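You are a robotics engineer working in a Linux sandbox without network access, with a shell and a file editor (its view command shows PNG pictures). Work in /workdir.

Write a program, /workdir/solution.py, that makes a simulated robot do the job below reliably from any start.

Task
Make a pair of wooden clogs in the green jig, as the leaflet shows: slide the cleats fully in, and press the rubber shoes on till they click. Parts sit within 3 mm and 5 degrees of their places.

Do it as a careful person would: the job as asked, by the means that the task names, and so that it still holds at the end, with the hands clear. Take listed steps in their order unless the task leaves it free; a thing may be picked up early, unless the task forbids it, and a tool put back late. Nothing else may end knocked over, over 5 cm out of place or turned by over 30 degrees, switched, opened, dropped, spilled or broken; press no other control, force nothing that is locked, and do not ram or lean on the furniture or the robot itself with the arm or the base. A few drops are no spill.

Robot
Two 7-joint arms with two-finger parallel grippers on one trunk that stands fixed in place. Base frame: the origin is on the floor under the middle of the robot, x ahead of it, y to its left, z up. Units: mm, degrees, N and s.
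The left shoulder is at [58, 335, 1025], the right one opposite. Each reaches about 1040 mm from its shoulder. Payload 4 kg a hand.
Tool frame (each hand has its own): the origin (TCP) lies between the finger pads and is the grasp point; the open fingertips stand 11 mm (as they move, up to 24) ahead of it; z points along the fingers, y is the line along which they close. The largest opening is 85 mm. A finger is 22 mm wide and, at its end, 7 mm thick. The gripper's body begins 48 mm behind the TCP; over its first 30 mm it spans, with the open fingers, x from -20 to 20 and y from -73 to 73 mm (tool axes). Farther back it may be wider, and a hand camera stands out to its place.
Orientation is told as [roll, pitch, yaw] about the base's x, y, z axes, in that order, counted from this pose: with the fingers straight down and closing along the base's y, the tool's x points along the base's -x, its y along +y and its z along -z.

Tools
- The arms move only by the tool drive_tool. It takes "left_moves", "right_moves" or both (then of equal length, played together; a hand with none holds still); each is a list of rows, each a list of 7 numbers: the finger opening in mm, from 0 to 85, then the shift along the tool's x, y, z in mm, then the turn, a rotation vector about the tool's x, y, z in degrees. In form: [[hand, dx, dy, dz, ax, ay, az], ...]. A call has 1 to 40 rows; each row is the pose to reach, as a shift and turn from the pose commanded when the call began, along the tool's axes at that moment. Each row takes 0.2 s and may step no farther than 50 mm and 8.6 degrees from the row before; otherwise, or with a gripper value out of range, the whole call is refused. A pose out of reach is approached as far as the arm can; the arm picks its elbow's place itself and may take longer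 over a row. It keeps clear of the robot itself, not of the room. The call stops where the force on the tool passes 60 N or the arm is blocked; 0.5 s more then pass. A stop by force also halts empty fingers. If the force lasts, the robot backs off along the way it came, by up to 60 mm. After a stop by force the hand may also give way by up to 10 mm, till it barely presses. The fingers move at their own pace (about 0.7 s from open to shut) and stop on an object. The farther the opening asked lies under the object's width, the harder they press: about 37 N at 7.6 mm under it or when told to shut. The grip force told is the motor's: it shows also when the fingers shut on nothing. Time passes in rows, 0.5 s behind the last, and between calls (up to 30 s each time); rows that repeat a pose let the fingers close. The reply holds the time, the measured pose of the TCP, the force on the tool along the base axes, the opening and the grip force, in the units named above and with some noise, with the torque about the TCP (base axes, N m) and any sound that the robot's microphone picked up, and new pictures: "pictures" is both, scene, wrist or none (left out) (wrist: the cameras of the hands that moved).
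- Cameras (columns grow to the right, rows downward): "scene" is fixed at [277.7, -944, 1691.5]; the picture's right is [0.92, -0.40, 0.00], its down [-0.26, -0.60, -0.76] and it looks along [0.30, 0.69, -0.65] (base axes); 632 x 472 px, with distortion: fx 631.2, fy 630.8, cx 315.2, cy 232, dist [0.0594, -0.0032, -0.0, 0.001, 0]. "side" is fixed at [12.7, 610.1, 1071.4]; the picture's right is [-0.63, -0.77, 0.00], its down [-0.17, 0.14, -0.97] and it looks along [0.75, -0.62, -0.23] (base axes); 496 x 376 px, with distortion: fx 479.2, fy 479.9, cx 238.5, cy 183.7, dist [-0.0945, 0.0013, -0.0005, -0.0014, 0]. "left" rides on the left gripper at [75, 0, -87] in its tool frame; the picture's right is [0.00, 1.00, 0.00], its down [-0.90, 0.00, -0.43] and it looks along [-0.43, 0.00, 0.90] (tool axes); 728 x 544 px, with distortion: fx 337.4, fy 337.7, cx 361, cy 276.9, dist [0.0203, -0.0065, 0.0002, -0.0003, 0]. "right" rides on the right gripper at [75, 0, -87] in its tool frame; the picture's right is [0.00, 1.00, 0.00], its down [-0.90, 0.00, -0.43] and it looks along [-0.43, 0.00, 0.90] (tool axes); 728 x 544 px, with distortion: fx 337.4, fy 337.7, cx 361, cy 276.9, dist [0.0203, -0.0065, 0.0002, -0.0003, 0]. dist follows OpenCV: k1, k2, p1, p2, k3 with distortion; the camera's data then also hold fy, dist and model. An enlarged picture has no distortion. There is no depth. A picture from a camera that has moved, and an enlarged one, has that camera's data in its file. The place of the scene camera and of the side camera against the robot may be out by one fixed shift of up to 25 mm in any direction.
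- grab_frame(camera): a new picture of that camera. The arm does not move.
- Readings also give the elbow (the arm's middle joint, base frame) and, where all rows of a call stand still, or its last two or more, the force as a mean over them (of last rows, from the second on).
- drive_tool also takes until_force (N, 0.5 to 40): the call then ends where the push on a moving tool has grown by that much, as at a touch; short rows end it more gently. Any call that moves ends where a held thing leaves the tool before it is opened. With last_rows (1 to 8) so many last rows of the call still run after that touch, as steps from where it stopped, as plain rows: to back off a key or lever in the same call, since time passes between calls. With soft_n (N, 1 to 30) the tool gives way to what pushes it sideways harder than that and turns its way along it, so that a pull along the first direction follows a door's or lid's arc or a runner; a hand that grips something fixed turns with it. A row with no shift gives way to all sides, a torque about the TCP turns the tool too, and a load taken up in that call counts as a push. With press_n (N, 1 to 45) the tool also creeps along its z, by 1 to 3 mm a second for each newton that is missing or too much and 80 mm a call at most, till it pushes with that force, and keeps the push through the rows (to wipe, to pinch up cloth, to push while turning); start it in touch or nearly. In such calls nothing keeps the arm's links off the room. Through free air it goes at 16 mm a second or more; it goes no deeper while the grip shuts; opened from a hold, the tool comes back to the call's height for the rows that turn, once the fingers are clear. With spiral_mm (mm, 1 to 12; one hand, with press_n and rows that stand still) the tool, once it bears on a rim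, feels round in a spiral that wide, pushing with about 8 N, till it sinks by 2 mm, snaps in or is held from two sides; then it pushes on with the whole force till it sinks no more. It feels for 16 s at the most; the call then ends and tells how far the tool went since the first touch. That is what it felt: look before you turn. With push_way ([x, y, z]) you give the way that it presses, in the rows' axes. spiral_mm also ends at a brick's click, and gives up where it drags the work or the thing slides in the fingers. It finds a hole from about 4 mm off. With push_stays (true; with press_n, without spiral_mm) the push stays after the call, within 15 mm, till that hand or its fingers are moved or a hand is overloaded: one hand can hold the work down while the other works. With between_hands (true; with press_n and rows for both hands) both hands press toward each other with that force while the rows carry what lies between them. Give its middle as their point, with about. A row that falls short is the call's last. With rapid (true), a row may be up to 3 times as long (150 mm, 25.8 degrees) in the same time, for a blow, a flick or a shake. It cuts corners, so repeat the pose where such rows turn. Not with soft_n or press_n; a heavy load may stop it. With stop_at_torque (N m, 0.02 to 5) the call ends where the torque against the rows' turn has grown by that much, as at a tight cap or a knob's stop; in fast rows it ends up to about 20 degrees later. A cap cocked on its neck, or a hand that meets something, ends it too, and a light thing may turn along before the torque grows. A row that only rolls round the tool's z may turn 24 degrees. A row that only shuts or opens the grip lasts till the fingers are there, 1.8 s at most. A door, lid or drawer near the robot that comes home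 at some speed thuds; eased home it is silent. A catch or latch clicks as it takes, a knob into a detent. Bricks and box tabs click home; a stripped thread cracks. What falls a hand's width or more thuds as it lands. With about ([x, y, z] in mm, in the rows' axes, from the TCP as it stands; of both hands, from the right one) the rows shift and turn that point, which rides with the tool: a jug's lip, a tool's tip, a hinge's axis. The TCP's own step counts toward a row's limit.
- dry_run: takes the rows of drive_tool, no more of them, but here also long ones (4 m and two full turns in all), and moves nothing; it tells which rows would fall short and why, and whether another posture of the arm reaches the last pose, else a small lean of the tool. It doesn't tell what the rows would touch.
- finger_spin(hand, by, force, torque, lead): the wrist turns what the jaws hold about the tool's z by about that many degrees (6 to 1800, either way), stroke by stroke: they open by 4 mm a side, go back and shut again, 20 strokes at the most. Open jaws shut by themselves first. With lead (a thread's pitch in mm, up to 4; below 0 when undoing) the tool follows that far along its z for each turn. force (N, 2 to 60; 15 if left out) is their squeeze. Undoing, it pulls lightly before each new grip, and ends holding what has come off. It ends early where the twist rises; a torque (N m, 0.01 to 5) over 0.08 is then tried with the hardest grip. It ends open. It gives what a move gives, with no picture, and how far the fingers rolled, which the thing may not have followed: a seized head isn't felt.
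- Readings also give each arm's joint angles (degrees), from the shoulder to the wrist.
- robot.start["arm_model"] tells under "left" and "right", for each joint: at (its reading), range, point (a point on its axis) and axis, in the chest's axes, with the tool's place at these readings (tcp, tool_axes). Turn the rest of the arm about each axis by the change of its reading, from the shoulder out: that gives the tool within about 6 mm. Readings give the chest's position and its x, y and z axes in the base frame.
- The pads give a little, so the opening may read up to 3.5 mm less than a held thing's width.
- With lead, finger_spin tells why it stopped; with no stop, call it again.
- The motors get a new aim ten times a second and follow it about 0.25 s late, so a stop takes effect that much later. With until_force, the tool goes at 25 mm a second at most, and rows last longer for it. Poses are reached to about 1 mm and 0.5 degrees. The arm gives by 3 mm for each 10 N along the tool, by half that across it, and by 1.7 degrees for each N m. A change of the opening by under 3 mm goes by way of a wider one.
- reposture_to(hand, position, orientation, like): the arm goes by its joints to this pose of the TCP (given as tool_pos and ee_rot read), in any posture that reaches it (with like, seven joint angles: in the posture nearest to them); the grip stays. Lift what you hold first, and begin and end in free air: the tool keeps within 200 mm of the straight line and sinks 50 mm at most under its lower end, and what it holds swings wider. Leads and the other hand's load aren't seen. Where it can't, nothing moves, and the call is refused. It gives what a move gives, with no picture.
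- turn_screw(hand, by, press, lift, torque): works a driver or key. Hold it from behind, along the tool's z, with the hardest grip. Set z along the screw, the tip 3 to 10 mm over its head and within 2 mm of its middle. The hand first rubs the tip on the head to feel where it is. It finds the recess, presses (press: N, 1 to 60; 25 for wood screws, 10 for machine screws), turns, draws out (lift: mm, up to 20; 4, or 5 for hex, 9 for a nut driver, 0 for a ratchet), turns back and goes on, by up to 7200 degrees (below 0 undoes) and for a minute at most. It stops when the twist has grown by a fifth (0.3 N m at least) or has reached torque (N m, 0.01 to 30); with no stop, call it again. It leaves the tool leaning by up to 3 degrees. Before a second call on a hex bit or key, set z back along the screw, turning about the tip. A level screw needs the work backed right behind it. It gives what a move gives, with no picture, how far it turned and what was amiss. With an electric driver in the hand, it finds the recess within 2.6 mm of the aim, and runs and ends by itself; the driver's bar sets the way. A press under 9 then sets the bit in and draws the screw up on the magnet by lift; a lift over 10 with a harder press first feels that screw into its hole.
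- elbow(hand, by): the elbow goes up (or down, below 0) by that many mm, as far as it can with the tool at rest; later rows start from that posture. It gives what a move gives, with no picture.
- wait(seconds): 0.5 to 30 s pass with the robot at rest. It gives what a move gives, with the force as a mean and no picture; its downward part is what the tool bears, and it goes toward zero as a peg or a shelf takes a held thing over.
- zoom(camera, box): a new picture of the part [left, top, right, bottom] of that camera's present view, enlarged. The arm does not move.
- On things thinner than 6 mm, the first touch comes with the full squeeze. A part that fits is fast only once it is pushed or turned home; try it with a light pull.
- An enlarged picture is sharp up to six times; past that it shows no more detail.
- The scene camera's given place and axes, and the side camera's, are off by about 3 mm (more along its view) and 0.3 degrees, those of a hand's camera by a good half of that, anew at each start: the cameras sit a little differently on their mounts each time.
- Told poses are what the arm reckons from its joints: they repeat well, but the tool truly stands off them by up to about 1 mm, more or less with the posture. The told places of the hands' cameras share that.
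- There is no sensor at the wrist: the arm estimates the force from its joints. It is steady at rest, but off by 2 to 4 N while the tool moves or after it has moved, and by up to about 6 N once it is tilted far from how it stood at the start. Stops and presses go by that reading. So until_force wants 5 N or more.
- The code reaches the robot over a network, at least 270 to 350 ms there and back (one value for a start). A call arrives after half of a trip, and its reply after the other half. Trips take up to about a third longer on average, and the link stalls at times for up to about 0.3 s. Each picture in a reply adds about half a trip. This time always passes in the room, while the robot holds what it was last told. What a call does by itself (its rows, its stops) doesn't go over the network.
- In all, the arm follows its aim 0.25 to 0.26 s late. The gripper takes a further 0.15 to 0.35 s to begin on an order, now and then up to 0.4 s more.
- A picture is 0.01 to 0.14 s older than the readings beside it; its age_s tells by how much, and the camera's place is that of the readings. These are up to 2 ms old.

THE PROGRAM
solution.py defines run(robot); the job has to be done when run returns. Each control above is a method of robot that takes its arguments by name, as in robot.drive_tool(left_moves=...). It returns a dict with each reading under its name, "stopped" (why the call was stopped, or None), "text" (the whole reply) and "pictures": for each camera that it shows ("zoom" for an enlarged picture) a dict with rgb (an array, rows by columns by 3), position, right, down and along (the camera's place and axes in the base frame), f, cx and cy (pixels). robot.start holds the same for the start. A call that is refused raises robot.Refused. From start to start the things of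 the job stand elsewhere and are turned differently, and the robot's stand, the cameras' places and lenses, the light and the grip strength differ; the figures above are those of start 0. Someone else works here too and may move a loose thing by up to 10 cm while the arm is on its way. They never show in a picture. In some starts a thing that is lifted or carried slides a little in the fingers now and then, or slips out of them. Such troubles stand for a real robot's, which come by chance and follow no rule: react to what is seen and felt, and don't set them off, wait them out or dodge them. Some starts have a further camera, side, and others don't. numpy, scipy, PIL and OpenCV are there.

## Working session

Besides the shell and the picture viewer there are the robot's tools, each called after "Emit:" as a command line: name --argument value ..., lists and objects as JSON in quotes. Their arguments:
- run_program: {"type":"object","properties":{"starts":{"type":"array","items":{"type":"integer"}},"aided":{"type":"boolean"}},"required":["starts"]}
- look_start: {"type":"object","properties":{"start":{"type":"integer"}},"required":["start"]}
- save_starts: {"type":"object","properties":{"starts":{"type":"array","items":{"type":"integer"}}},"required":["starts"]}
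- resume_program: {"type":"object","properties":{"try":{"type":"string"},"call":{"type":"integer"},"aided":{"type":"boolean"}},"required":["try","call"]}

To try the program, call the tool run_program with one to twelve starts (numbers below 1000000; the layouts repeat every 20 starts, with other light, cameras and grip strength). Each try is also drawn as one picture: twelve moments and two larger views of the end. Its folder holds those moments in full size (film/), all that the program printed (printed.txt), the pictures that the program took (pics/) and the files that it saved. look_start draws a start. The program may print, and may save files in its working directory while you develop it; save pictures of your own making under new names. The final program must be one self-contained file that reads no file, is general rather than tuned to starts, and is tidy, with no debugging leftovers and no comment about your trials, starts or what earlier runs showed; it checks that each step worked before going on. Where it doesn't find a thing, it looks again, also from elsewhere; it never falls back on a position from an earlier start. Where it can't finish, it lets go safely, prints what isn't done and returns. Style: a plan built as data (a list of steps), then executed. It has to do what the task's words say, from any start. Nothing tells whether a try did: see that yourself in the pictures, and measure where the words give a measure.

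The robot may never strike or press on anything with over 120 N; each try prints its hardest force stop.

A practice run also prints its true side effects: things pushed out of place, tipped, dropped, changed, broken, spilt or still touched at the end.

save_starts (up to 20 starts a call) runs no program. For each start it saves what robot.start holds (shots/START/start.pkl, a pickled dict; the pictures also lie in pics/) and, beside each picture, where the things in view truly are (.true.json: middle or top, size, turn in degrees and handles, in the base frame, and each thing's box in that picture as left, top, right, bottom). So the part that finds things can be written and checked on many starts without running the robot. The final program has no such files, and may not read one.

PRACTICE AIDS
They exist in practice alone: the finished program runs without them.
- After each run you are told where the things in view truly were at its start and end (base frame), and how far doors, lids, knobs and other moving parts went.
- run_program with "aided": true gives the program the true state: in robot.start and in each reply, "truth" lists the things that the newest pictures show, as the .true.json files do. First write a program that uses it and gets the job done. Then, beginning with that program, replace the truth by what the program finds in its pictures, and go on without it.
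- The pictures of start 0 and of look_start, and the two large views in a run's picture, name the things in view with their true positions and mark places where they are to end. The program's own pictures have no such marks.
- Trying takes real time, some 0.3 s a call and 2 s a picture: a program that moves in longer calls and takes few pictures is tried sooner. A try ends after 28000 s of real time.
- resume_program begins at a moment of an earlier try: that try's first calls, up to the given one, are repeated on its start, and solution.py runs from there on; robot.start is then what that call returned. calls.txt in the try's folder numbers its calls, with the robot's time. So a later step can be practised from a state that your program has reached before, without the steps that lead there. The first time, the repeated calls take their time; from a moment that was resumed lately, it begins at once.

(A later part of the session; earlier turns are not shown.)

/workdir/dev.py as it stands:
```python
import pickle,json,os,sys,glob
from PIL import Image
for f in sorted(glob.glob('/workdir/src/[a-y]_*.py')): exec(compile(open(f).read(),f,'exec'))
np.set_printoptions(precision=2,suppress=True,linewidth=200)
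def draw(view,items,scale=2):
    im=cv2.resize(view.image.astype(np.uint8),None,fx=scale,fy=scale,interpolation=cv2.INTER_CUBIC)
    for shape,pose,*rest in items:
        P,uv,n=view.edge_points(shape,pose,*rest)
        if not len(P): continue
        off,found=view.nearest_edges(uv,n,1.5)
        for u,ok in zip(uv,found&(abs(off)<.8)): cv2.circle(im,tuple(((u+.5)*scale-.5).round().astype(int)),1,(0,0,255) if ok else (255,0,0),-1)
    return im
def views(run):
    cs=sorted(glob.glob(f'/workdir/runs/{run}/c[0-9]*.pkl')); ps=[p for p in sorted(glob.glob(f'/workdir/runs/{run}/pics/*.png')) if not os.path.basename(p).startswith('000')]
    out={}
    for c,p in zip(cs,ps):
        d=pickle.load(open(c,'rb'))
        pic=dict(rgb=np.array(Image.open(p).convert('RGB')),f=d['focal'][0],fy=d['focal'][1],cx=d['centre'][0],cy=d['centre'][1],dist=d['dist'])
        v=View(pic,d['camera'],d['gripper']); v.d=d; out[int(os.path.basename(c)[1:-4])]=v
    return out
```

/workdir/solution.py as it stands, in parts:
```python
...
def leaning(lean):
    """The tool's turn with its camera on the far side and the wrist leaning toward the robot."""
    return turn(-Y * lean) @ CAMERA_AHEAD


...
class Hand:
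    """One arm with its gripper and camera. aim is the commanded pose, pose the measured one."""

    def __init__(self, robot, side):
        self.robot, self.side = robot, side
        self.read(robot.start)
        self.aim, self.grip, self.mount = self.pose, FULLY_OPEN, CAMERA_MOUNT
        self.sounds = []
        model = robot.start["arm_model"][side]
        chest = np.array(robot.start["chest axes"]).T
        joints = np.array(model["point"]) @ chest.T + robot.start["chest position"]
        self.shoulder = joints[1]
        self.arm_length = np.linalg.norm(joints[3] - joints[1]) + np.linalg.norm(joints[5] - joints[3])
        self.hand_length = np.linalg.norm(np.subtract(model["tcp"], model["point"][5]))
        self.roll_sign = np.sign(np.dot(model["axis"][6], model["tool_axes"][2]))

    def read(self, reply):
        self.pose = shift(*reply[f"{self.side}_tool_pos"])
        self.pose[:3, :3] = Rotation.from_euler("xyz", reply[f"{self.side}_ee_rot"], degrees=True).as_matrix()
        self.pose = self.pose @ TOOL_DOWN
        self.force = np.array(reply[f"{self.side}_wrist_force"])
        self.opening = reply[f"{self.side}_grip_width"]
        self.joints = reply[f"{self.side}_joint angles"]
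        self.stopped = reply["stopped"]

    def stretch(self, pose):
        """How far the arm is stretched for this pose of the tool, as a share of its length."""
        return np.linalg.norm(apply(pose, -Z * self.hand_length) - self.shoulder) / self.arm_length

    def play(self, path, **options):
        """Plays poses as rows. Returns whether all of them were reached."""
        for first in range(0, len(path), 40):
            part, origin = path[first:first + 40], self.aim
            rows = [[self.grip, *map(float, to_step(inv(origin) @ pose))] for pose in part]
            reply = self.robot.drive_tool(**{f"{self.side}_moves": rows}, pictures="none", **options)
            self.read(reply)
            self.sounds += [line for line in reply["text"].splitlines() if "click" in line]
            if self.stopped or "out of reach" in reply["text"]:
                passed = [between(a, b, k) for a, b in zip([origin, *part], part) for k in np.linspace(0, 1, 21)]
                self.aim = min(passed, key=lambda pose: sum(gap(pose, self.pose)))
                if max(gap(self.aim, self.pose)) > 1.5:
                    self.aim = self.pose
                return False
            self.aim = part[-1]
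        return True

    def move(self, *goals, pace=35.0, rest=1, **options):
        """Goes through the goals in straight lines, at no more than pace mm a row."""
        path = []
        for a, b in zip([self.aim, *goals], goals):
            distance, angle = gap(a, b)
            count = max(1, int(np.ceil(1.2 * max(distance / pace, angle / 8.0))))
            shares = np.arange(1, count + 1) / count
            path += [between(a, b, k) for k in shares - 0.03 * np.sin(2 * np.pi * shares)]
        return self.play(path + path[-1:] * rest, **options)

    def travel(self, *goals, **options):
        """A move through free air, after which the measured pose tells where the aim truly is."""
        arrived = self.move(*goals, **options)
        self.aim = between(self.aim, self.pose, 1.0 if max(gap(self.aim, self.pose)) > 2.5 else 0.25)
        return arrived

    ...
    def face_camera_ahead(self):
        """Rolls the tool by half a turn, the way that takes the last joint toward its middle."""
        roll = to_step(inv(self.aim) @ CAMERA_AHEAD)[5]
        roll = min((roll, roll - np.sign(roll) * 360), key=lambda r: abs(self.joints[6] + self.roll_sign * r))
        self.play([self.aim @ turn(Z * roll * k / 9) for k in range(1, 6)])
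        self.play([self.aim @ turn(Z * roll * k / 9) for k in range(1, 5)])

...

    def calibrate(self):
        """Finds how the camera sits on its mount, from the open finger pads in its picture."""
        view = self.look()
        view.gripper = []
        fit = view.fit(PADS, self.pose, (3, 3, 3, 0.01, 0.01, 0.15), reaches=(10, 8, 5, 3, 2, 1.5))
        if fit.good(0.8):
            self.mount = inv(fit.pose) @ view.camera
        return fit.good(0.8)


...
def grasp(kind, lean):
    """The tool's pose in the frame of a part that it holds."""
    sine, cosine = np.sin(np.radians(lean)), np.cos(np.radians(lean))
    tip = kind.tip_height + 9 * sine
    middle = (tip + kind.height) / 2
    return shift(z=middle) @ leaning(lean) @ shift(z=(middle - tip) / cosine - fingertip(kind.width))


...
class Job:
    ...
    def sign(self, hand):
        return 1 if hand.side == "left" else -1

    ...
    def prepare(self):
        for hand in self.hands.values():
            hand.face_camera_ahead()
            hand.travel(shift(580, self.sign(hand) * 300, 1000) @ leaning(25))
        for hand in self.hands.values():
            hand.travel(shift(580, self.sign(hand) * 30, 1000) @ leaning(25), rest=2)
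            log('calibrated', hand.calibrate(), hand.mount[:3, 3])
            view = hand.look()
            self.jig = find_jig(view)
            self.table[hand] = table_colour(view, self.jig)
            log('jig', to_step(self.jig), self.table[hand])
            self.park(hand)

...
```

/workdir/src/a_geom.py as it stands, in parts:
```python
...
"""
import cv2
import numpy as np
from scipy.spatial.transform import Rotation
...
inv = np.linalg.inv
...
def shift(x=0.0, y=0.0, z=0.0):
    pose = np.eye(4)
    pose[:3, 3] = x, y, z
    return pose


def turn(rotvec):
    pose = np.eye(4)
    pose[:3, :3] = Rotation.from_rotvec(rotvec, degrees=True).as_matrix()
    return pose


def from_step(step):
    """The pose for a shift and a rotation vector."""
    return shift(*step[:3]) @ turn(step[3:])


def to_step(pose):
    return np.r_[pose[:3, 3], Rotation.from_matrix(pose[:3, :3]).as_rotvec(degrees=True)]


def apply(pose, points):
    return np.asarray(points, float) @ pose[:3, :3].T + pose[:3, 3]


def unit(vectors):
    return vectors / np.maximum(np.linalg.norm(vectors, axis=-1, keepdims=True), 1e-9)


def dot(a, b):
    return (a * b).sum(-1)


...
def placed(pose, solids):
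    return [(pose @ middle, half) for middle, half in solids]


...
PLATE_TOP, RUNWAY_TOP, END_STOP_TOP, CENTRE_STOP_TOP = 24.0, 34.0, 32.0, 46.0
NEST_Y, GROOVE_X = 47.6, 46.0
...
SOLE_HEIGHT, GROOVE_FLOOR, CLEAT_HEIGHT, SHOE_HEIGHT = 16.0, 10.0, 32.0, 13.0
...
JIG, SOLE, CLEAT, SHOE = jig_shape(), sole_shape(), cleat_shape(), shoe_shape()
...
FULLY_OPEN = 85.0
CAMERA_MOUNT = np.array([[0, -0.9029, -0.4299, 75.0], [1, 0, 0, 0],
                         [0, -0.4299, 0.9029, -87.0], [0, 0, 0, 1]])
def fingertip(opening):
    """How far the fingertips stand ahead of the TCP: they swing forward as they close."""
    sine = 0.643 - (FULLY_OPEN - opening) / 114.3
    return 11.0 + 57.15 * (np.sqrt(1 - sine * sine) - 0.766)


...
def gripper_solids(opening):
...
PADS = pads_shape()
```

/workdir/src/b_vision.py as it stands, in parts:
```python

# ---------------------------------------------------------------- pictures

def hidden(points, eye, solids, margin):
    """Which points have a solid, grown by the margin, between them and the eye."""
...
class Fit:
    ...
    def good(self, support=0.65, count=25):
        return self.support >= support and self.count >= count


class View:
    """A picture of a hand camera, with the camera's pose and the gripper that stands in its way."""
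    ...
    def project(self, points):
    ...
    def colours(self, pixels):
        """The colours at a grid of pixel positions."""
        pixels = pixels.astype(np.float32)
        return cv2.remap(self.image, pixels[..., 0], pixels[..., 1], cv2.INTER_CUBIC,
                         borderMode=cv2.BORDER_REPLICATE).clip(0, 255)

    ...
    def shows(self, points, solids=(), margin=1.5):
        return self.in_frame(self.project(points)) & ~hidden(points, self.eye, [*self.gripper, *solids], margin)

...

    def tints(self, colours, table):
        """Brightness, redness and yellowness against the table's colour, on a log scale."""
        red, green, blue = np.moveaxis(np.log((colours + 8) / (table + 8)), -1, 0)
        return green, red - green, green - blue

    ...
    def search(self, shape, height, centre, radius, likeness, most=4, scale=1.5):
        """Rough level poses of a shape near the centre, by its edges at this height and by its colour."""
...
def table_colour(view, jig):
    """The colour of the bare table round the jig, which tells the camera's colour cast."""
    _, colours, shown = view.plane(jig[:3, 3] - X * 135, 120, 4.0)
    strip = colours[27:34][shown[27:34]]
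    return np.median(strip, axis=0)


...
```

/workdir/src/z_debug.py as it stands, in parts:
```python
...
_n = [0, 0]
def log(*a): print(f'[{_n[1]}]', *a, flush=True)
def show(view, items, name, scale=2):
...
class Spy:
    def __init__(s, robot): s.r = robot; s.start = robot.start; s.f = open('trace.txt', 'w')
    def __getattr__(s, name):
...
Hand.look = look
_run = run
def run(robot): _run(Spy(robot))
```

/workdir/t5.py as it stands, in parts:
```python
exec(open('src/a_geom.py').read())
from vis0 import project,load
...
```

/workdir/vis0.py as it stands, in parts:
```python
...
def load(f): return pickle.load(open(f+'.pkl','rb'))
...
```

```bash
cd /workdir && cp -r src src_v1 && python3 - <<'EOF'
s=open('src/b_vision.py').read()
s=s.replace('''    def tints(self, colours, table):''','''    def best_fit(self, shape, starts, spread, enough=0.8, **options):
        """The first fit from these starts that has enough support, or else the best of them."""
        fits = []
        for start in starts:
            fits.append(self.fit(shape, start, spread, **options))
            if fits[-1].good(enough):
                return fits[-1]
        return max(fits, key=lambda fit: fit.support * fit.good(0))

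    def tints(self, colours, table):''')
open('src/b_vision.py','w').write(s)
s=open('src/a_geom.py').read()
s=s.replace('''def unit(vectors):''','''def level(pose):
    """The pose with its tilt taken out."""
    return shift(*pose[:3, 3]) @ turn(Z * np.degrees(np.arctan2(pose[1, 0], pose[0, 0])))


def at_height(pose, z):
    return shift(z=z - pose[2, 3]) @ pose


def gap(a, b):
    """The distance and the angle between two poses."""
    step = to_step(inv(a) @ b)
    return np.linalg.norm(step[:3]), np.linalg.norm(step[3:])


def between(a, b, share):
    pose = a @ turn(share * to_step(inv(a) @ b)[3:])
    pose[:3, 3] = a[:3, 3] + share * (b[:3, 3] - a[:3, 3])
    return pose


def around(pose, *choices):
    """The poses for every mix of the choices along and about its six axes, the nearest first."""
    return [pose @ from_step(step) for step in sorted(product(*choices), key=np.linalg.norm)]


def unit(vectors):''')
s=s.replace('import cv2\n','from collections import namedtuple\nfrom itertools import product\n\nimport cv2\n')
open('src/a_geom.py','w').write(s)
EOF
cat > src/c_hand.py <<'EOF'


# ---------------------------------------------------------------- hands

TOOL_DOWN = turn(Y * 180)
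CAMERA_AHEAD = turn(X * 180)
FREE = np.inf


class Trouble(Exception):
    """Something went wrong that another attempt may put right."""


def leaning(lean):
    """The tool's turn with its camera on the far side and the wrist leaning toward the robot."""
    return turn(-Y * lean) @ CAMERA_AHEAD


class Hand:
    """One arm with its gripper and camera.

    aim is the commanded pose and pose the measured one; load is a held part's pose in the tool frame.
    """

    def __init__(self, robot, side):
        self.robot, self.side, self.out = robot, side, 1 if side == "left" else -1
        self.read(robot.start)
        self.aim, self.grip, self.mount = self.pose, FULLY_OPEN, CAMERA_MOUNT
        self.load, self.clicked = None, False
        model = robot.start["arm_model"][side]
        chest = np.array(robot.start["chest axes"]).T
        joints = np.array(model["point"]) @ chest.T + robot.start["chest position"]
        self.shoulder = joints[1]
        self.arm_length = np.linalg.norm(joints[3] - joints[1]) + np.linalg.norm(joints[5] - joints[3])
        self.hand_length = np.linalg.norm(np.subtract(model["tcp"], model["point"][5]))
        self.roll_sign = np.sign(np.dot(model["axis"][6], model["tool_axes"][2]))

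    def read(self, reply):
        self.pose = shift(*reply[f"{self.side}_tool_pos"])
        self.pose[:3, :3] = Rotation.from_euler("xyz", reply[f"{self.side}_ee_rot"], degrees=True).as_matrix()
        self.pose = self.pose @ TOOL_DOWN
        self.force = np.array(reply[f"{self.side}_wrist_force"])
        self.opening = reply[f"{self.side}_grip_width"]
        self.joints = reply[f"{self.side}_joint angles"]

    def stretch(self, pose):
        """How far the arm is stretched for this pose of the tool, as a share of its length."""
        return np.linalg.norm(apply(pose, -Z * self.hand_length) - self.shoulder) / self.arm_length

    def play(self, path, **options):
        """Plays poses as rows. Returns whether they ran to their end."""
        for first in range(0, len(path), 40):
            part, origin, opening = path[first:first + 40], self.aim, self.opening
            rows = [[self.grip, *map(float, to_step(inv(origin) @ pose))] for pose in part]
            reply = self.robot.drive_tool(**{f"{self.side}_moves": rows}, pictures="none", **options)
            self.read(reply)
            self.clicked |= "click" in reply["text"]
            if "on the row's line" in reply["text"]:
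                passed = [between(a, b, k) for a, b in zip([origin, *part], part) for k in np.linspace(0, 1, 21)]
                self.aim = min(passed, key=lambda pose: sum(gap(pose, self.pose)))
            else:
                self.aim = self.pose if reply["stopped"] else part[-1]
            if self.load is not None and ("left the tool" in reply["text"] or self.opening < opening - 4):
                self.load = None
                raise Trouble("the part slipped out of the fingers")
            if reply["stopped"]:
                return False
        return True

    def move(self, *goals, pace=35.0, rest=1, **options):
        """Goes through the goals in straight lines, at no more than pace mm a row."""
        path = []
        for a, b in zip([self.aim, *goals], goals):
            distance, angle = gap(a, b)
            count = max(1, int(np.ceil(1.2 * max(distance / pace, angle / 8.0))))
            shares = np.arange(1, count + 1) / count
            path += [between(a, b, k) for k in shares - 0.03 * np.sin(2 * np.pi * shares)]
        return self.play(path + path[-1:] * rest, **options)

    def nudge(self, offset, **options):
        """Shifts the aim along the base's axes."""
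        return self.move(shift(*offset) @ self.aim, **options)

    def travel(self, *goals, **options):
        """A move through free air, after which the measured pose tells where the aim truly is."""
        arrived = self.move(*goals, **options)
        miss = max(gap(self.aim, self.pose))
        self.aim = between(self.aim, self.pose, 1.0 if miss > 2.5 else 0.25)
        if not arrived or miss > 10:
            raise Trouble(f"the {self.side} hand could not get where it was sent")

    def settle_on(self, goal, tolerance, tries=6):
        """Nudges the tool until it is at the goal, along and about the base's axes: the joints stick a little."""
        for _ in range(tries):
            offset = np.r_[goal[:3, 3] - self.pose[:3, 3], goal[:3, :3] @ to_step(inv(self.pose) @ goal)[3:]]
            if (abs(offset) < tolerance).all():
                break
            offset *= 0.7 * np.isfinite(tolerance)
            self.move(shift(*self.aim[:3, 3] + offset[:3]) @ turn(offset[3:]) @ shift(*-self.aim[:3, 3]) @ self.aim)

    def relax(self):
        """Stops pressing: the aim goes back to where the tool is."""
        self.move(self.pose)

    def set_grip(self, opening):
        self.grip, self.load = float(np.clip(opening, 0, FULLY_OPEN)), None
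        self.play([self.aim])

    def face_camera_ahead(self):
        """Rolls the tool by half a turn, the way that takes the last joint toward its middle."""
        roll = to_step(inv(self.aim) @ CAMERA_AHEAD)[5]
        roll = min((roll, roll - np.sign(roll) * 360), key=lambda r: abs(self.joints[6] + self.roll_sign * r))
        self.play([self.aim @ turn(Z * roll * k / 9) for k in range(1, 6)])
        self.play([self.aim @ turn(Z * roll * k / 9) for k in range(1, 5)])

    def look(self):
        picture = self.robot.grab_frame(camera=self.side)["pictures"][self.side]
        return View(picture, self.pose @ self.mount, placed(self.pose, gripper_solids(self.opening)))

    def calibrate(self):
        """Finds how the camera sits on its mount, from the open finger pads in its picture."""
        view = self.look()
        view.gripper = []
        fit = view.fit(PADS, self.pose, (3, 3, 3, 0.01, 0.01, 0.15), reaches=(10, 8, 5, 3, 2, 1.5))
        log('calibrate', fit.support, (inv(fit.pose) @ view.camera)[:3, 3])
        if fit.good(0.8):
            self.mount = inv(fit.pose) @ view.camera
        return fit.good(0.8)
EOF
cat > src/d_job.py <<'EOF'


# ---------------------------------------------------------------- the job

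# width is what the fingers span, tip_height how high their tips take hold, carry_height how high it travels.
Kind = namedtuple("Kind", "name shape likeness height width tip_height carry_height")
SOLES = Kind("sole", SOLE, sole_likeness, SOLE_HEIGHT, 55.6, 2.5, 57.0)
CLEATS = Kind("cleat", CLEAT, cleat_likeness, CLEAT_HEIGHT, 70.0, 16.0, 52.0)
SHOES = Kind("shoe", SHOE, shoe_likeness, SHOE_HEIGHT, 76.0, 2.5, 82.0)

# row is -1 for the groove nearer to the robot and 1 for the farther one.
Step = namedtuple("Step", "action kind side row")

ATTEMPTS = 8
BOARD_TOP = 9.0
SHOE_DEPTH = 10.0
# Where the hand looks from: ahead and outward, in the base frame for the jig, from the jig for the parts.
JIG_VIEWS = [(580, 30), (500, 60), (660, 60), (580, 200), (580, -80)]
PART_VIEWS = [(-155, 290), (-70, 290), (-220, 290), (-130, 100), (-130, 400)]


def grasp(kind, lean):
    """The tool's pose in the frame of a part that it holds."""
    sine, cosine = np.sin(np.radians(lean)), np.cos(np.radians(lean))
    tip = kind.tip_height + 9 * sine
    middle = (tip + kind.height) / 2
    return shift(z=middle) @ leaning(lean) @ shift(z=(middle - tip) / cosine - fingertip(kind.width))


def facing(part, like):
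    """Of the two ways round that a part can be taken, the one nearer to a given pose."""
    return min((part, part @ turn(Z * 180)), key=lambda pose: gap(pose, like)[1])


class Job:
    """The work in hand. fitted holds, for each finished step, its part's pose in the jig's frame."""

    def __init__(self, robot):
        self.hands = {side: Hand(robot, side) for side in ("left", "right")}
        self.jig, self.table, self.fitted = None, {}, {}
        self.source = None

    # ---- what is where

    def base(self, step):
        """The finished step whose part takes up this step's part."""
        kind, row = {"sole": (None, 0), "cleat": (SOLES, 0), "shoe": (CLEATS, step.row)}[step.kind.name]
        return next((done for done in self.fitted if done[1:] == (kind, step.side, row)), None)

    def place(self, step):
        """Where a step's part belongs, in the base frame."""
        if step.kind is SOLES:
            return self.jig @ shift(0, self.hands[step.side].out * NEST_Y, PLATE_TOP)
        seat = (shift(step.row * GROOVE_X, 0, GROOVE_FLOOR) if step.kind is CLEATS
                else shift(z=CLEAT_HEIGHT - SHOE_DEPTH))
        return self.jig @ level(self.fitted[self.base(step)]) @ seat

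    def work(self, but=None):
        """The solids of the parts in the jig."""
        return [solid for step, pose in self.fitted.items() if step != but
                for solid in placed(self.jig @ pose, step.kind.shape.solids)]

    def find_jig(self, hand):
        for ahead, outward in JIG_VIEWS:
            hand.travel(at_height(hand.aim, max(hand.aim[2, 3], 900)),
                        shift(ahead, hand.out * outward, 1000) @ leaning(25), rest=2)
            if hand.mount is CAMERA_MOUNT and not hand.calibrate():
                continue
            view = hand.look()
            jig = find_jig(view, self.work)
            if jig is not None:
                self.jig, self.table[hand] = jig, table_colour(view, jig)
                log('jig found', to_step(self.jig), self.table[hand])
                return
        raise Trouble("the jig is not in sight")

    def track_jig(self, view, solids):
        """Measures the jig anew, as it stands loose on the table."""
        starts = around(level(self.jig), (0, -5, 5), (0, -5, 5), [0], [0], [0], (0, -3, 3))
        fit = view.best_fit(JIG, starts, (2, 2, 2, 0.15, 0.15, 0.5), 0.7, solids=solids + self.work(), margin=1.0)
        log('  jig', to_step(fit.pose), round(fit.support, 2), fit.count)
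        if not fit.good(0.55, 40):
            show(view, [(JIG, fit.pose, solids + self.work(), 1.0)], 'jiglost')
            raise JigLost("the jig is not where it was")
        self.jig = fit.pose

    def measure(self, view, step, pose, solids=(), spread=(2, 2, 2, 1, 1, 2)):
        """Fits a step's part in the jig."""
        solids = [*solids, *self.work(but=step), *placed(self.jig, JIG.solids)]
        fit = view.fit(step.kind.shape, pose, spread, solids, margin=-0.3)
        log('  measure', step.kind.name, to_step(inv(self.jig) @ fit.pose), round(fit.support, 2), fit.count)
        self.shown = [(JIG, self.jig, solids[:-len(JIG.solids)] + placed(fit.pose, step.kind.shape.solids), 1.0), (step.kind.shape, fit.pose, solids, -0.3)]  # debug
        return fit

    def observe(self, hand, step, resting=False):
        """Measures the held part, the jig and the part that it goes on, all in one picture."""
        view, kind, base = hand.look(), step.kind, self.base(step)
        middle = shift(z=kind.height / 2)
        slides = around(hand.pose @ hand.load @ middle,
                        (0, -4, 4, -8, 8), [0], (0, -3, 4, -8), [0], (0, -8, 8, -16, 16), [0])
        held = view.best_fit(kind.shape, [pose @ inv(middle) for pose in slides], (3, 0.5, 3, 0.3, 3, 0.3), margin=-1.2)
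        log('  in hand', to_step(inv(hand.pose @ hand.load) @ held.pose), round(held.support, 2), held.count)
        if not held.good(0.65):
            show(view, [(kind.shape, held.pose, [], -1.2)], 'badhold')
            raise BadHold(f"the {kind.name} does not sit well in the fingers")
        solids = placed(held.pose, kind.shape.solids)
        self.track_jig(view, solids)
        self.shown = [(JIG, self.jig, solids + self.work(), 1.0)]  # debug
        if base:
            fit = self.measure(view, base, self.jig @ level(self.fitted[base]), solids, (1, 1, 0.3, 0.1, 0.1, 0.5))
            if fit.good():
                self.fitted[base] = inv(self.jig) @ fit.pose
        if resting:
            held = view.fit(kind.shape, at_height(held.pose, self.place(step)[2, 3]), (1, 0.5, 0.03, 0.3, 1, 0.3),
                            margin=-1.2, reaches=(3, 2, 1.5))
            log('  resting', to_step(inv(hand.pose @ hand.load) @ held.pose), round(held.support, 2), held.count)
        hand.load = inv(hand.pose) @ held.pose
        show(view, [(kind.shape, held.pose, [], -1.2), *self.shown], 'observe')

    def detect(self, hand, kind, centre, radius):
        """The loose parts of a kind that a new picture shows near the centre, the surest first."""
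        view = hand.look()

        def likeness(colours):
            return kind.likeness(*view.tints(colours, self.table[hand]))

        starts = view.search(kind.shape, kind.height - 0.5, centre, radius, likeness, most=10)
        fits = [view.fit(kind.shape, start, (5, 5, 2, 0.3, 0.3, 5)) for start in starts]
        taken, found = self.work(), []
        for fit in sorted(fits, key=lambda fit: -fit.support):
            top = apply(fit.pose, list(product((-4, 0, 4), range(-24, 25, 8), [kind.height])))
            top = top[view.shows(top)]
            if (fit.good(0.72, 50) and len(top) and likeness(view.colours(view.project(top)[None])).mean() > 0.5
                    and not hidden(fit.pose[None, :3, 3], fit.pose[:3, 3] + 80 * Z, taken, 4)[0]
                    and hand.out * (inv(self.jig) @ fit.pose)[1, 3] > -135):
                found.append(level(fit.pose))
                taken += placed(fit.pose, kind.shape.solids)
        log('detect', kind.name, [(*to_step(f.pose)[[0, 1, 2, 5]].round(1).tolist(), float(round(f.support, 2)), f.count, any(gap(f.pose, p)[0] < .01 for p in found)) for f in fits if f.support > 0.6])
        show(view, [(kind.shape, p) for p in found], 'det')
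        return found

    # ---- taking and leaving parts

    def park(self, hand, viewpoint=PART_VIEWS[0]):
        ahead, outward = viewpoint
        clear = at_height(hand.aim, max(hand.aim[2, 3], self.jig[2, 3] + 130))
        goal = shift(*self.jig[:3, 3] + (ahead, hand.out * outward, 255)) @ leaning(25)
        if max(gap(hand.aim, goal)) > 5:
            hand.travel(clear, goal, rest=2)

    def choose_grip(self, hand, step, part):
        """The way round and the least lean with which the hand reaches both the part and its place."""
        part = facing(part, np.eye(4))
        for lean in range(15, 46, 3):
            grip = grasp(step.kind, lean)
            if max(hand.stretch(shift(z=50) @ pose @ grip) for pose in (part, self.place(step))) < 0.94:
                return part, grip
        return None

    def approach(self, hand, step, part):
        """Brings the open hand over a part, looking again on the way in case it has been moved."""
        hand.grip = min(FULLY_OPEN, step.kind.width + 24)
        for height in (130, 45, 45, 45):
            choice = self.choose_grip(hand, step, part)
            if not choice:
                break
            expected, grip = choice
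            hand.travel(shift(z=height) @ expected @ grip, rest=2)
            seen = self.detect(hand, step.kind, expected[:3, 3], 160)
            if not seen:
                break
            part = facing(min(seen, key=lambda pose: gap(pose, expected)[0]), expected)
            if height < 50 and max(gap(part, expected)) < 8:
                return part, grip
        return None

    def fetch(self, hand, step):
        """Finds a part for the step and takes hold of it."""
        for viewpoint in PART_VIEWS:
            self.park(hand, viewpoint)
            below = np.r_[hand.pose[:2, 3] + (100, 0), self.jig[2, 3] + BOARD_TOP]
            for part in self.detect(hand, step.kind, below, 240)[:2]:
                choice = self.approach(hand, step, part)
                if choice:
                    return self.take(hand, step.kind, *choice)
                self.park(hand, viewpoint)
        raise Trouble(f"no {step.kind.name} is in sight and in reach")

    def take(self, hand, kind, part, grip):
        goal = part @ grip
        hand.move(shift(z=22) @ goal, goal, pace=5, until_force=8)
        if hand.pose[2, 3] > goal[2, 3] + 4:
            raise Trouble(f"the fingers met something on their way to the {kind.name}")
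        hand.set_grip(0)
        log('take', hand.opening, to_step(inv(goal) @ hand.pose), 'lean', round(gap(grip, CAMERA_AHEAD)[1]))
        if abs(hand.opening - kind.width) > 3.5:
            raise Trouble(f"the fingers missed the {kind.name}")
        # The pads centre the part and square it up; only its place in their plane is left.
        hand.load = inv(grip) @ from_step(to_step(grip @ inv(hand.pose) @ part) * (1, 0, 1, 0, 1, 0))
        self.source = part

    def tool_for(self, hand, step, x=0.0, y=0.0, z=0.0):
        """The tool's pose that holds its part this far ahead, outward and above the part's place."""
        return self.place(step) @ shift(x, hand.out * y, z) @ inv(hand.load)

    def offset(self, hand, step):
        """How far the held part is ahead, outward and above its place."""
        return (inv(self.place(step)) @ hand.pose @ hand.load)[:3, 3] * (1, hand.out, 1)

    def carry(self, hand, kind, goal):
        """Lifts the held part and brings it over the goal."""
        z = self.jig[2, 3] + kind.carry_height
        hand.travel(*(at_height(pose, z) @ inv(hand.load) for pose in (hand.aim @ hand.load, goal)), pace=25, rest=2)

    def release(self, hand):
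        hand.relax()
        hand.set_grip(hand.opening + 6.5)
        hand.travel(shift(z=45) @ hand.aim, rest=2)

    def put_back(self, hand, kind):
        """Sets the held part down where it was taken from."""
        self.carry(hand, kind, self.source)
        hand.move(shift(z=-4) @ self.source @ inv(hand.load), pace=5, until_force=6)
        self.release(hand)

    # ---- the three operations, each begun with the part in the fingers

    def lay_sole(self, hand, step, bias):
        """Lowers the sole beside the tall centre stops, eases it up to them, and sets it down."""
        self.carry(hand, SOLES, self.place(step) @ shift(y=2 * hand.out))
        self.observe(hand, step)
        hand.travel(self.tool_for(hand, step, bias, 2, 27), self.tool_for(hand, step, bias, 2, 14),
                    pace=5, until_force=8)
        hand.settle_on(self.tool_for(hand, step, bias, 2, 14), (0.35, 1, 1, 0.5, 0.5, 0.4))
        hand.nudge(self.jig[:3, 1] * hand.out * -(self.offset(hand, step)[1] + 0.5))
        log('side', self.offset(hand, step), hand.force)
        hand.nudge(-17 * Z, pace=3, until_force=8)
        log('down', self.offset(hand, step), hand.force)
        if self.offset(hand, step)[2] > 3:
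            raise Trouble("the sole rests on a stop")

    def slide_cleat(self, hand, step, bias):
        """Sets the cleat on the runway, lines it up with the groove, and slides it to the centre stop."""
        self.carry(hand, CLEATS, self.place(step) @ shift(y=75 * hand.out))
        self.observe(hand, step)
        hand.travel(self.tool_for(hand, step, bias, 74, 3.5), pace=6)
        hand.settle_on(self.tool_for(hand, step, bias, 74, 3.5), (0.6, 1, 1, 0.4, 0.6, 0.4))
        hand.nudge(-6.5 * Z, pace=2)
        log('down', self.offset(hand, step), hand.force)
        hand.move(at_height(hand.aim, hand.pose[2, 3] - 1))
        self.observe(hand, step, resting=True)
        log('rest', self.offset(hand, step), hand.force)
        hand.settle_on(self.tool_for(hand, step, bias, 74, 0), (0.3, 1.2, FREE, FREE, FREE, 0.6))
        log('ready', self.offset(hand, step), hand.force)
        inward = -hand.out * self.place(step)[:3, 1]
        for goal in (65, 55, 4, 4, 4):
            left = self.offset(hand, step)[1] - goal
            if left > 2.5:
                hand.nudge(inward * (left - dot(hand.aim[:3, 3] - hand.pose[:3, 3], inward)), pace=4, until_force=6)
                log('slide', self.offset(hand, step), hand.force, hand.aim[:3, 3] - hand.pose[:3, 3])
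                if goal > 50 and self.offset(hand, step)[1] > goal + 3:
                    break
        if self.offset(hand, step)[1] > 8:
            hand.travel(self.tool_for(hand, step, bias, 75, 0), pace=5)
            raise Trouble("the cleat jams in its groove")
        for _ in range(4):
            before = self.offset(hand, step)[1]
            hand.nudge(inward * (max(before, 0) + 4 - dot(hand.aim[:3, 3] - hand.pose[:3, 3], inward)), pace=3)
            log('home', self.offset(hand, step), hand.force, hand.aim[:3, 3] - hand.pose[:3, 3])
            if self.offset(hand, step)[1] < 0.3 or before - self.offset(hand, step)[1] < 0.3:
                break

    def press_shoe(self, hand, step, bias):
        """Lowers the shoe over its cleat and presses until it clicks."""
        self.carry(hand, SHOES, self.place(step) @ shift(x=-22))
        self.observe(hand, step)
        hand.travel(self.tool_for(hand, step, bias, 0, 20), self.tool_for(hand, step, bias, 0, 13), pace=8)
        hand.settle_on(self.tool_for(hand, step, bias, 0, 13), (0.4, 0.4, 1, 0.6, 0.6, 0.5))
        log('ready', self.offset(hand, step), hand.force)
        hand.clicked = False
        for k in (3, 2, 2, 2, 2, 3, 3, 3, 3, 3, 3, 3, 3, 3, 3, 3):
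            side = hand.force[:2] if hand.force[2] > 5 else np.zeros(2)
            hand.nudge(np.r_[0.5 * side, -k], pace=2)
            log('press', self.offset(hand, step), hand.force, hand.aim[:3, 3] - hand.pose[:3, 3], hand.clicked)
            if hand.force[2] > 45:
                break

    # ---- steps

    def check(self, hand, step):
        """Sees whether the part that was just let go sits in its place."""
        view, place = hand.look(), self.place(step)
        self.track_jig(view, placed(place, step.kind.shape.solids))
        fit = self.measure(view, step, self.place(step))
        show(view, self.shown, 'check')
        log('CHECK', to_step(inv(self.place(step)) @ fit.pose), round(fit.support, 2))
        distance, angle = gap(self.place(step), fit.pose)
        if not fit.good(0.6) or distance > 3.5 or angle > 3.5:
            raise Trouble(f"the {step.kind.name} does not sit in its place")
        self.fitted[step] = inv(self.jig) @ fit.pose

    def recover(self, hand, step, trouble):
        """Gets the hand into a state from which the step can be tried again."""
        if hand.load is None:
            hand.set_grip(max(hand.opening, step.kind.width) + 6.5)
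        elif isinstance(trouble, BadHold):
            self.put_back(hand, step.kind)
        if isinstance(trouble, JigLost):
            self.find_jig(hand)

    def do(self, step):
        hand, trouble = self.hands[step.side], None
        for bias in (0, 0, 0.7, -0.7, 0, 1.4, -1.4, 0):
            try:
                if trouble:
                    self.recover(hand, step, trouble)
                if hand.load is None:
                    self.fetch(hand, step)
                step.action(self, hand, step, bias)
                self.release(hand)
                self.check(hand, step)
                self.park(hand)
                return
            except Trouble as error:
                trouble = error
                print(f"{describe(step)}: {trouble}")
                log('TROUBLE', trouble)
        raise trouble

    def prepare(self):
        for hand in self.hands.values():
            hand.face_camera_ahead()
            hand.travel(shift(550, hand.out * 300, 1000) @ leaning(25))
        for hand in self.hands.values():
            self.find_jig(hand)
            self.park(hand)


class JigLost(Trouble):
    """The jig has to be looked for from above."""


class BadHold(Trouble):
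    """The part has to be set down and taken anew."""


def describe(step):
    return " ".join(filter(None, (step.side, ("near", "", "far")[step.row + 1], step.kind.name)))


PLAN = [
    Step(Job.lay_sole, SOLES, "right", 0),
    Step(Job.lay_sole, SOLES, "left", 0),
    Step(Job.slide_cleat, CLEATS, "left", -1),
    Step(Job.slide_cleat, CLEATS, "left", 1),
    Step(Job.slide_cleat, CLEATS, "right", -1),
    Step(Job.slide_cleat, CLEATS, "right", 1),
    Step(Job.press_shoe, SHOES, "right", -1),
    Step(Job.press_shoe, SHOES, "right", 1),
    Step(Job.press_shoe, SHOES, "left", -1),
    Step(Job.press_shoe, SHOES, "left", 1),
]


def run(robot):
    job = Job(robot)
    try:
        job.prepare()
        for step in PLAN:
            job.do(step)
    except (Trouble, robot.Refused) as trouble:
        print(f"Giving up: {trouble}")
    undone = [describe(step) for step in PLAN if step not in job.fitted]
    print("Not done: " + ", ".join(undone) if undone else "Both clogs are finished.")
EOF
python3 - <<'EOF'
s=open('/workdir/src/d_job.py').read()
s=s.replace("jig = find_jig(view, self.work)","jig = find_jig(view)")
open('/workdir/src/d_job.py','w').write(s)
s=open('/workdir/src/z_debug.py').read()
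s=s[:s.index('_run = run')]
s+='''RESUME = None
_do, _prepare = Job.do, Job.prepare
def do(self, step):
    if step in self.fitted: return
    log('=====', describe(step))
    pickle.dump(dict(jig=self.jig, table={h.side: c for h, c in self.table.items()}, mount={s: h.mount for s, h in self.hands.items()}, aim={s: h.aim for s, h in self.hands.items()}, grip={s: h.grip for s, h in self.hands.items()},
                     fitted={PLAN.index(s): p for s, p in self.fitted.items()}, start={k: _start[0][k] for k in ('arm_model', 'chest axes', 'chest position')}), open(f's{_n[1]:03d}.pkl', 'wb'))
    _do(self, step)
def prepare(self):
    if not RESUME: return _prepare(self)
    self.jig = RESUME['jig']
    for s, h in self.hands.items():
        self.table[h], h.mount, h.aim, h.grip = RESUME['table'][s], RESUME['mount'][s], RESUME.get('aim', {}).get(s, h.pose), RESUME.get('grip', {}).get(s, h.opening)
    self.fitted = {PLAN[i]: p for i, p in RESUME['fitted'].items()}
Job.do, Job.prepare = do, prepare
_run = run
_start = []
def run(robot):
    spy = Spy(robot)
    if RESUME:
        spy.start = {**RESUME['start'], **spy.start}; _n[1] = RESUME['call']
    _start.append(spy.start)
    _run(spy)
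'''
s=s.replace("def __init__(s, robot): s.r = robot;","def __init__(s, robot): s.Refused = robot.Refused; s.r = robot;")
open('/workdir/src/z_debug.py','w').write(s)
EOF
cat > build.sh <<'EOF'
#!/bin/sh
# usage: build.sh [state.pkl]
cd /workdir; cat src/[a-z]_*.py > solution.py
if [ -n "$1" ]; then python3 - "$1" <<'PY' >> solution.py
import sys,pickle,base64,os
d=pickle.load(open(sys.argv[1],'rb')); d['call']=int(os.path.basename(sys.argv[1])[1:-4])
print("import base64\nRESUME = pickle.loads(base64.b64decode(%r))"%base64.b64encode(pickle.dumps(d)))
PY
fi
python3 -c "import solution"
EOF
cat > mkstate.py <<'EOF'
exec(open('dev.py').read())
V=views('008_start7')
st=pickle.load(open('shots/7/start.pkl','rb'))
m={s:inv(V[n].d['pose'])@V[n].camera for s,n in (('left',9),('right',13))}
F={0:[0.44,-47.13,24.84,0,0,-.2],1:[0,47.11,24.78,0,0,0],2:[-45.3,47.08,34.9,0,0,0],3:[45.7,47.19,34.48,0,0,-.2],4:[-45.61,-47.02,34.69,0,0,-.65]}
pickle.dump(dict(jig=shift(707,-20.5,738.9),table={'left':np.array([187.58,167.54,142.86]),'right':np.array([168.81,148.76,125.47])},mount=m,fitted={k:from_step(v) for k,v in F.items()},start={k:st[k] for k in ('arm_model','chest axes','chest position')}),open('runs/008_start7/s130.pkl','wb'))
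EOF
python3 mkstate.py && ./build.sh runs/008_start7/s130.pkl && sed -n 126,133p runs/008_start7/calls.txt
```

```text
126 227.4 s drive_tool
127 229.0 s drive_tool
128 229.4 s grab_frame
129 233.1 s drive_tool
130 234.8 s drive_tool
131 235.1 s grab_frame
132 238.5 s drive_tool
133 238.8 s grab_frame
```

Emit:
resume_program --try "008_start7" --call 130

```text
start 7: the program ran to its end; ended at 521 s after 164 calls; force stops 0; side effects: none; picture: runs/009_start7/film.png
truly, at the start (base frame, mm): clog sole middle [673.0, 314.0, 757.0], turned -85.0 degrees; dovetailed cleat middle [588.0, 198.0, 765.0], turned -85.0 degrees; dovetailed cleat middle [651.0, 203.0, 765.0], turned -85.0 degrees; clog sole middle [658.0, -373.0, 757.0], turned -93.0 degrees; dovetailed cleat middle [569.0, -260.0, 765.0], turned -93.0 degrees; dovetailed cleat middle [632.0, -264.0, 765.0], turned -93.0 degrees; rubber shoe middle [713.0, 209.0, 755.0], turned -85.0 degrees; rubber shoe middle [776.0, 215.0, 755.0], turned -85.0 degrees; rubber shoe middle [695.0, -267.0, 755.0], turned -93.0 degrees; rubber shoe middle [758.0, -270.0, 755.0], turned -93.0 degrees; parts board middle [662.0, -315.0, 744.0], turned -93.0 degrees; parts board middle [678.0, 256.0, 744.0], turned -85.0 degrees; clog jig middle [707.0, -20.0, 763.0], turned -90.0 degrees
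truly, at the end (base frame, mm): clog sole middle [708.0, 27.0, 772.0], turned -90.0 degrees; dovetailed cleat middle [754.0, 27.0, 790.0], turned -90.0 degrees; dovetailed cleat middle [662.0, 27.0, 790.0], turned -90.0 degrees; clog sole middle [708.0, -67.0, 772.0], turned -90.0 degrees; dovetailed cleat middle [662.0, -68.0, 790.0], turned -90.0 degrees; dovetailed cleat middle [754.0, -67.0, 790.0], turned -90.0 degrees; rubber shoe middle [662.0, 27.0, 805.0], turned -90.0 degrees; rubber shoe middle [754.0, 27.0, 805.0], turned -90.0 degrees; rubber shoe middle [754.0, -67.0, 805.0], turned -90.0 degrees; rubber shoe middle [662.0, -68.0, 805.0], turned -90.0 degrees; parts board middle [662.0, -315.0, 744.0], turned -93.0 degrees; parts board middle [678.0, 256.0, 744.0], turned -85.0 degrees; clog jig middle [707.0, -20.0, 763.0], turned -90.0 degrees
 [ 0.11  0.14 -1.37] [-2.7  2.  35.2] [ -6.08   1.34 -26.57] False
[258] press [ 0.22  0.2  -1.45] [-1.  -0.2 36.7] [ -7.43   2.24 -29.47] False
[262]   jig [706.9  -19.28 739.16   0.02  -0.08   0.07] 0.9 313
[262]   measure shoe [-45.59  47.25  56.76  -0.04  -1.36  -0.2 ] 0.88 131
[262] CHECK [ 0.35  0.12 -0.14 -0.04 -1.36 -0.17] 0.88
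[263] ===== left far shoe
[264] detect shoe [(776.5, 215.3, 746.7, 5.5, 0.9, 131, True), (777.2, 202.8, 747.4, 5.3, 0.64, 131, False)]
[266] detect shoe [(775.1, 215.8, 746.7, 5.1, 0.92, 94, True), (776.0, 202.0, 744.9, 5.0, 0.64, 94, False), (776.6, 194.8, 744.8, 4.9, 0.61, 94, False)]
[268] detect shoe [(775.6, 215.4, 747.3, 5.1, 0.83, 131, True), (776.2, 202.4, 745.2, 5.4, 0.62, 131, False)]
[270] take 75.7 [ 0.16  0.06 -0.38  0.07  0.3   0.08] lean 18
[272]   in hand [-0.31  0.01 -1.09 -0.    0.8   0.06] 0.82 131
[272]   jig [706.82 -19.24 738.49   0.09   0.01  -0.05] 0.81 209
[272]   measure cleat [46.42 47.02 34.62  0.   -0.    0.14] 0.93 158
[273] ready [-0.38 -0.29 12.97] [ 0.4  0.4 -0.3]
[274] press [-0.28 -0.39  9.57] [-1.4 -0.4 -0.5] [0.16 0.32 0.42] False
[275] press [-0.48  0.08  8.07] [ 1.5 -0.9 -0.8] [ 0.36 -0.18 -0.08] False
[276] press [-0.28  0.1   5.67] [-0.2  0.   0.4] [ 0.16 -0.18  0.32] False
[277] press [0.12 0.06 3.57] [ 0.6  0.3 -0.3] [-0.24 -0.18  0.42] False
[278] press [ 0.02 -0.    2.17] [ 1.  -0.4 -0.8] [-0.14 -0.08 -0.18] False
[279] NOTE ['heard: snap']
[279] press [-0.38 -0.11  0.27] [-2.   0.3  3.6] [ 0.26  0.02 -1.28] False
[280] press [-0.38 -0.11  0.17] [-2.4  0.4  5.8] [ 0.26  0.02 -4.18] False
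[281] press [-0.47 -0.14  0.19] [-1.5 -0.1  8.6] [-0.74  0.22 -7.18] False
[282] press [-0.44 -0.14  0.09] [-2.6  0.9 12.2] [ -1.49   0.17 -10.08] False
[283] press [-0.56 -0.14  0.11] [-1.9 -0.4 14.9] [ -2.59   0.62 -13.08] False
[284] press [-0.82 -0.25  0.13] [-1.3  1.  17.4] [ -3.14   0.52 -16.08] False
[285] press [-0.89 -0.25  0.14] [-1.2  0.5 21.1] [ -3.69   1.02 -19.08] False
[286] press [-0.92 -0.25  0.15] [-1.2  1.4 24.1] [ -4.19   1.27 -22.08] False
[287] press [-0.94 -0.25  0.06] [-0.5  0.7 27.3] [ -4.69   1.97 -24.98] False
[288] press [-1.01 -0.29  0.07] [-0.7  0.2 30.7] [ -4.84   2.32 -27.98] False
[289] press [-0.54 -0.29 -0.22] [-2.2  0.1 33.7] [ -5.59   2.42 -30.68] False
[293]   jig [706.98 -19.36 738.68   0.02  -0.     0.02] 0.9 198
[293]   measure shoe [46.77 47.09 57.88 -0.19  0.2  -0.07] 0.99 94
[293] CHECK [ 0.34  0.07  1.26 -0.19  0.2  -0.21] 0.99
Both clogs are finished.
```

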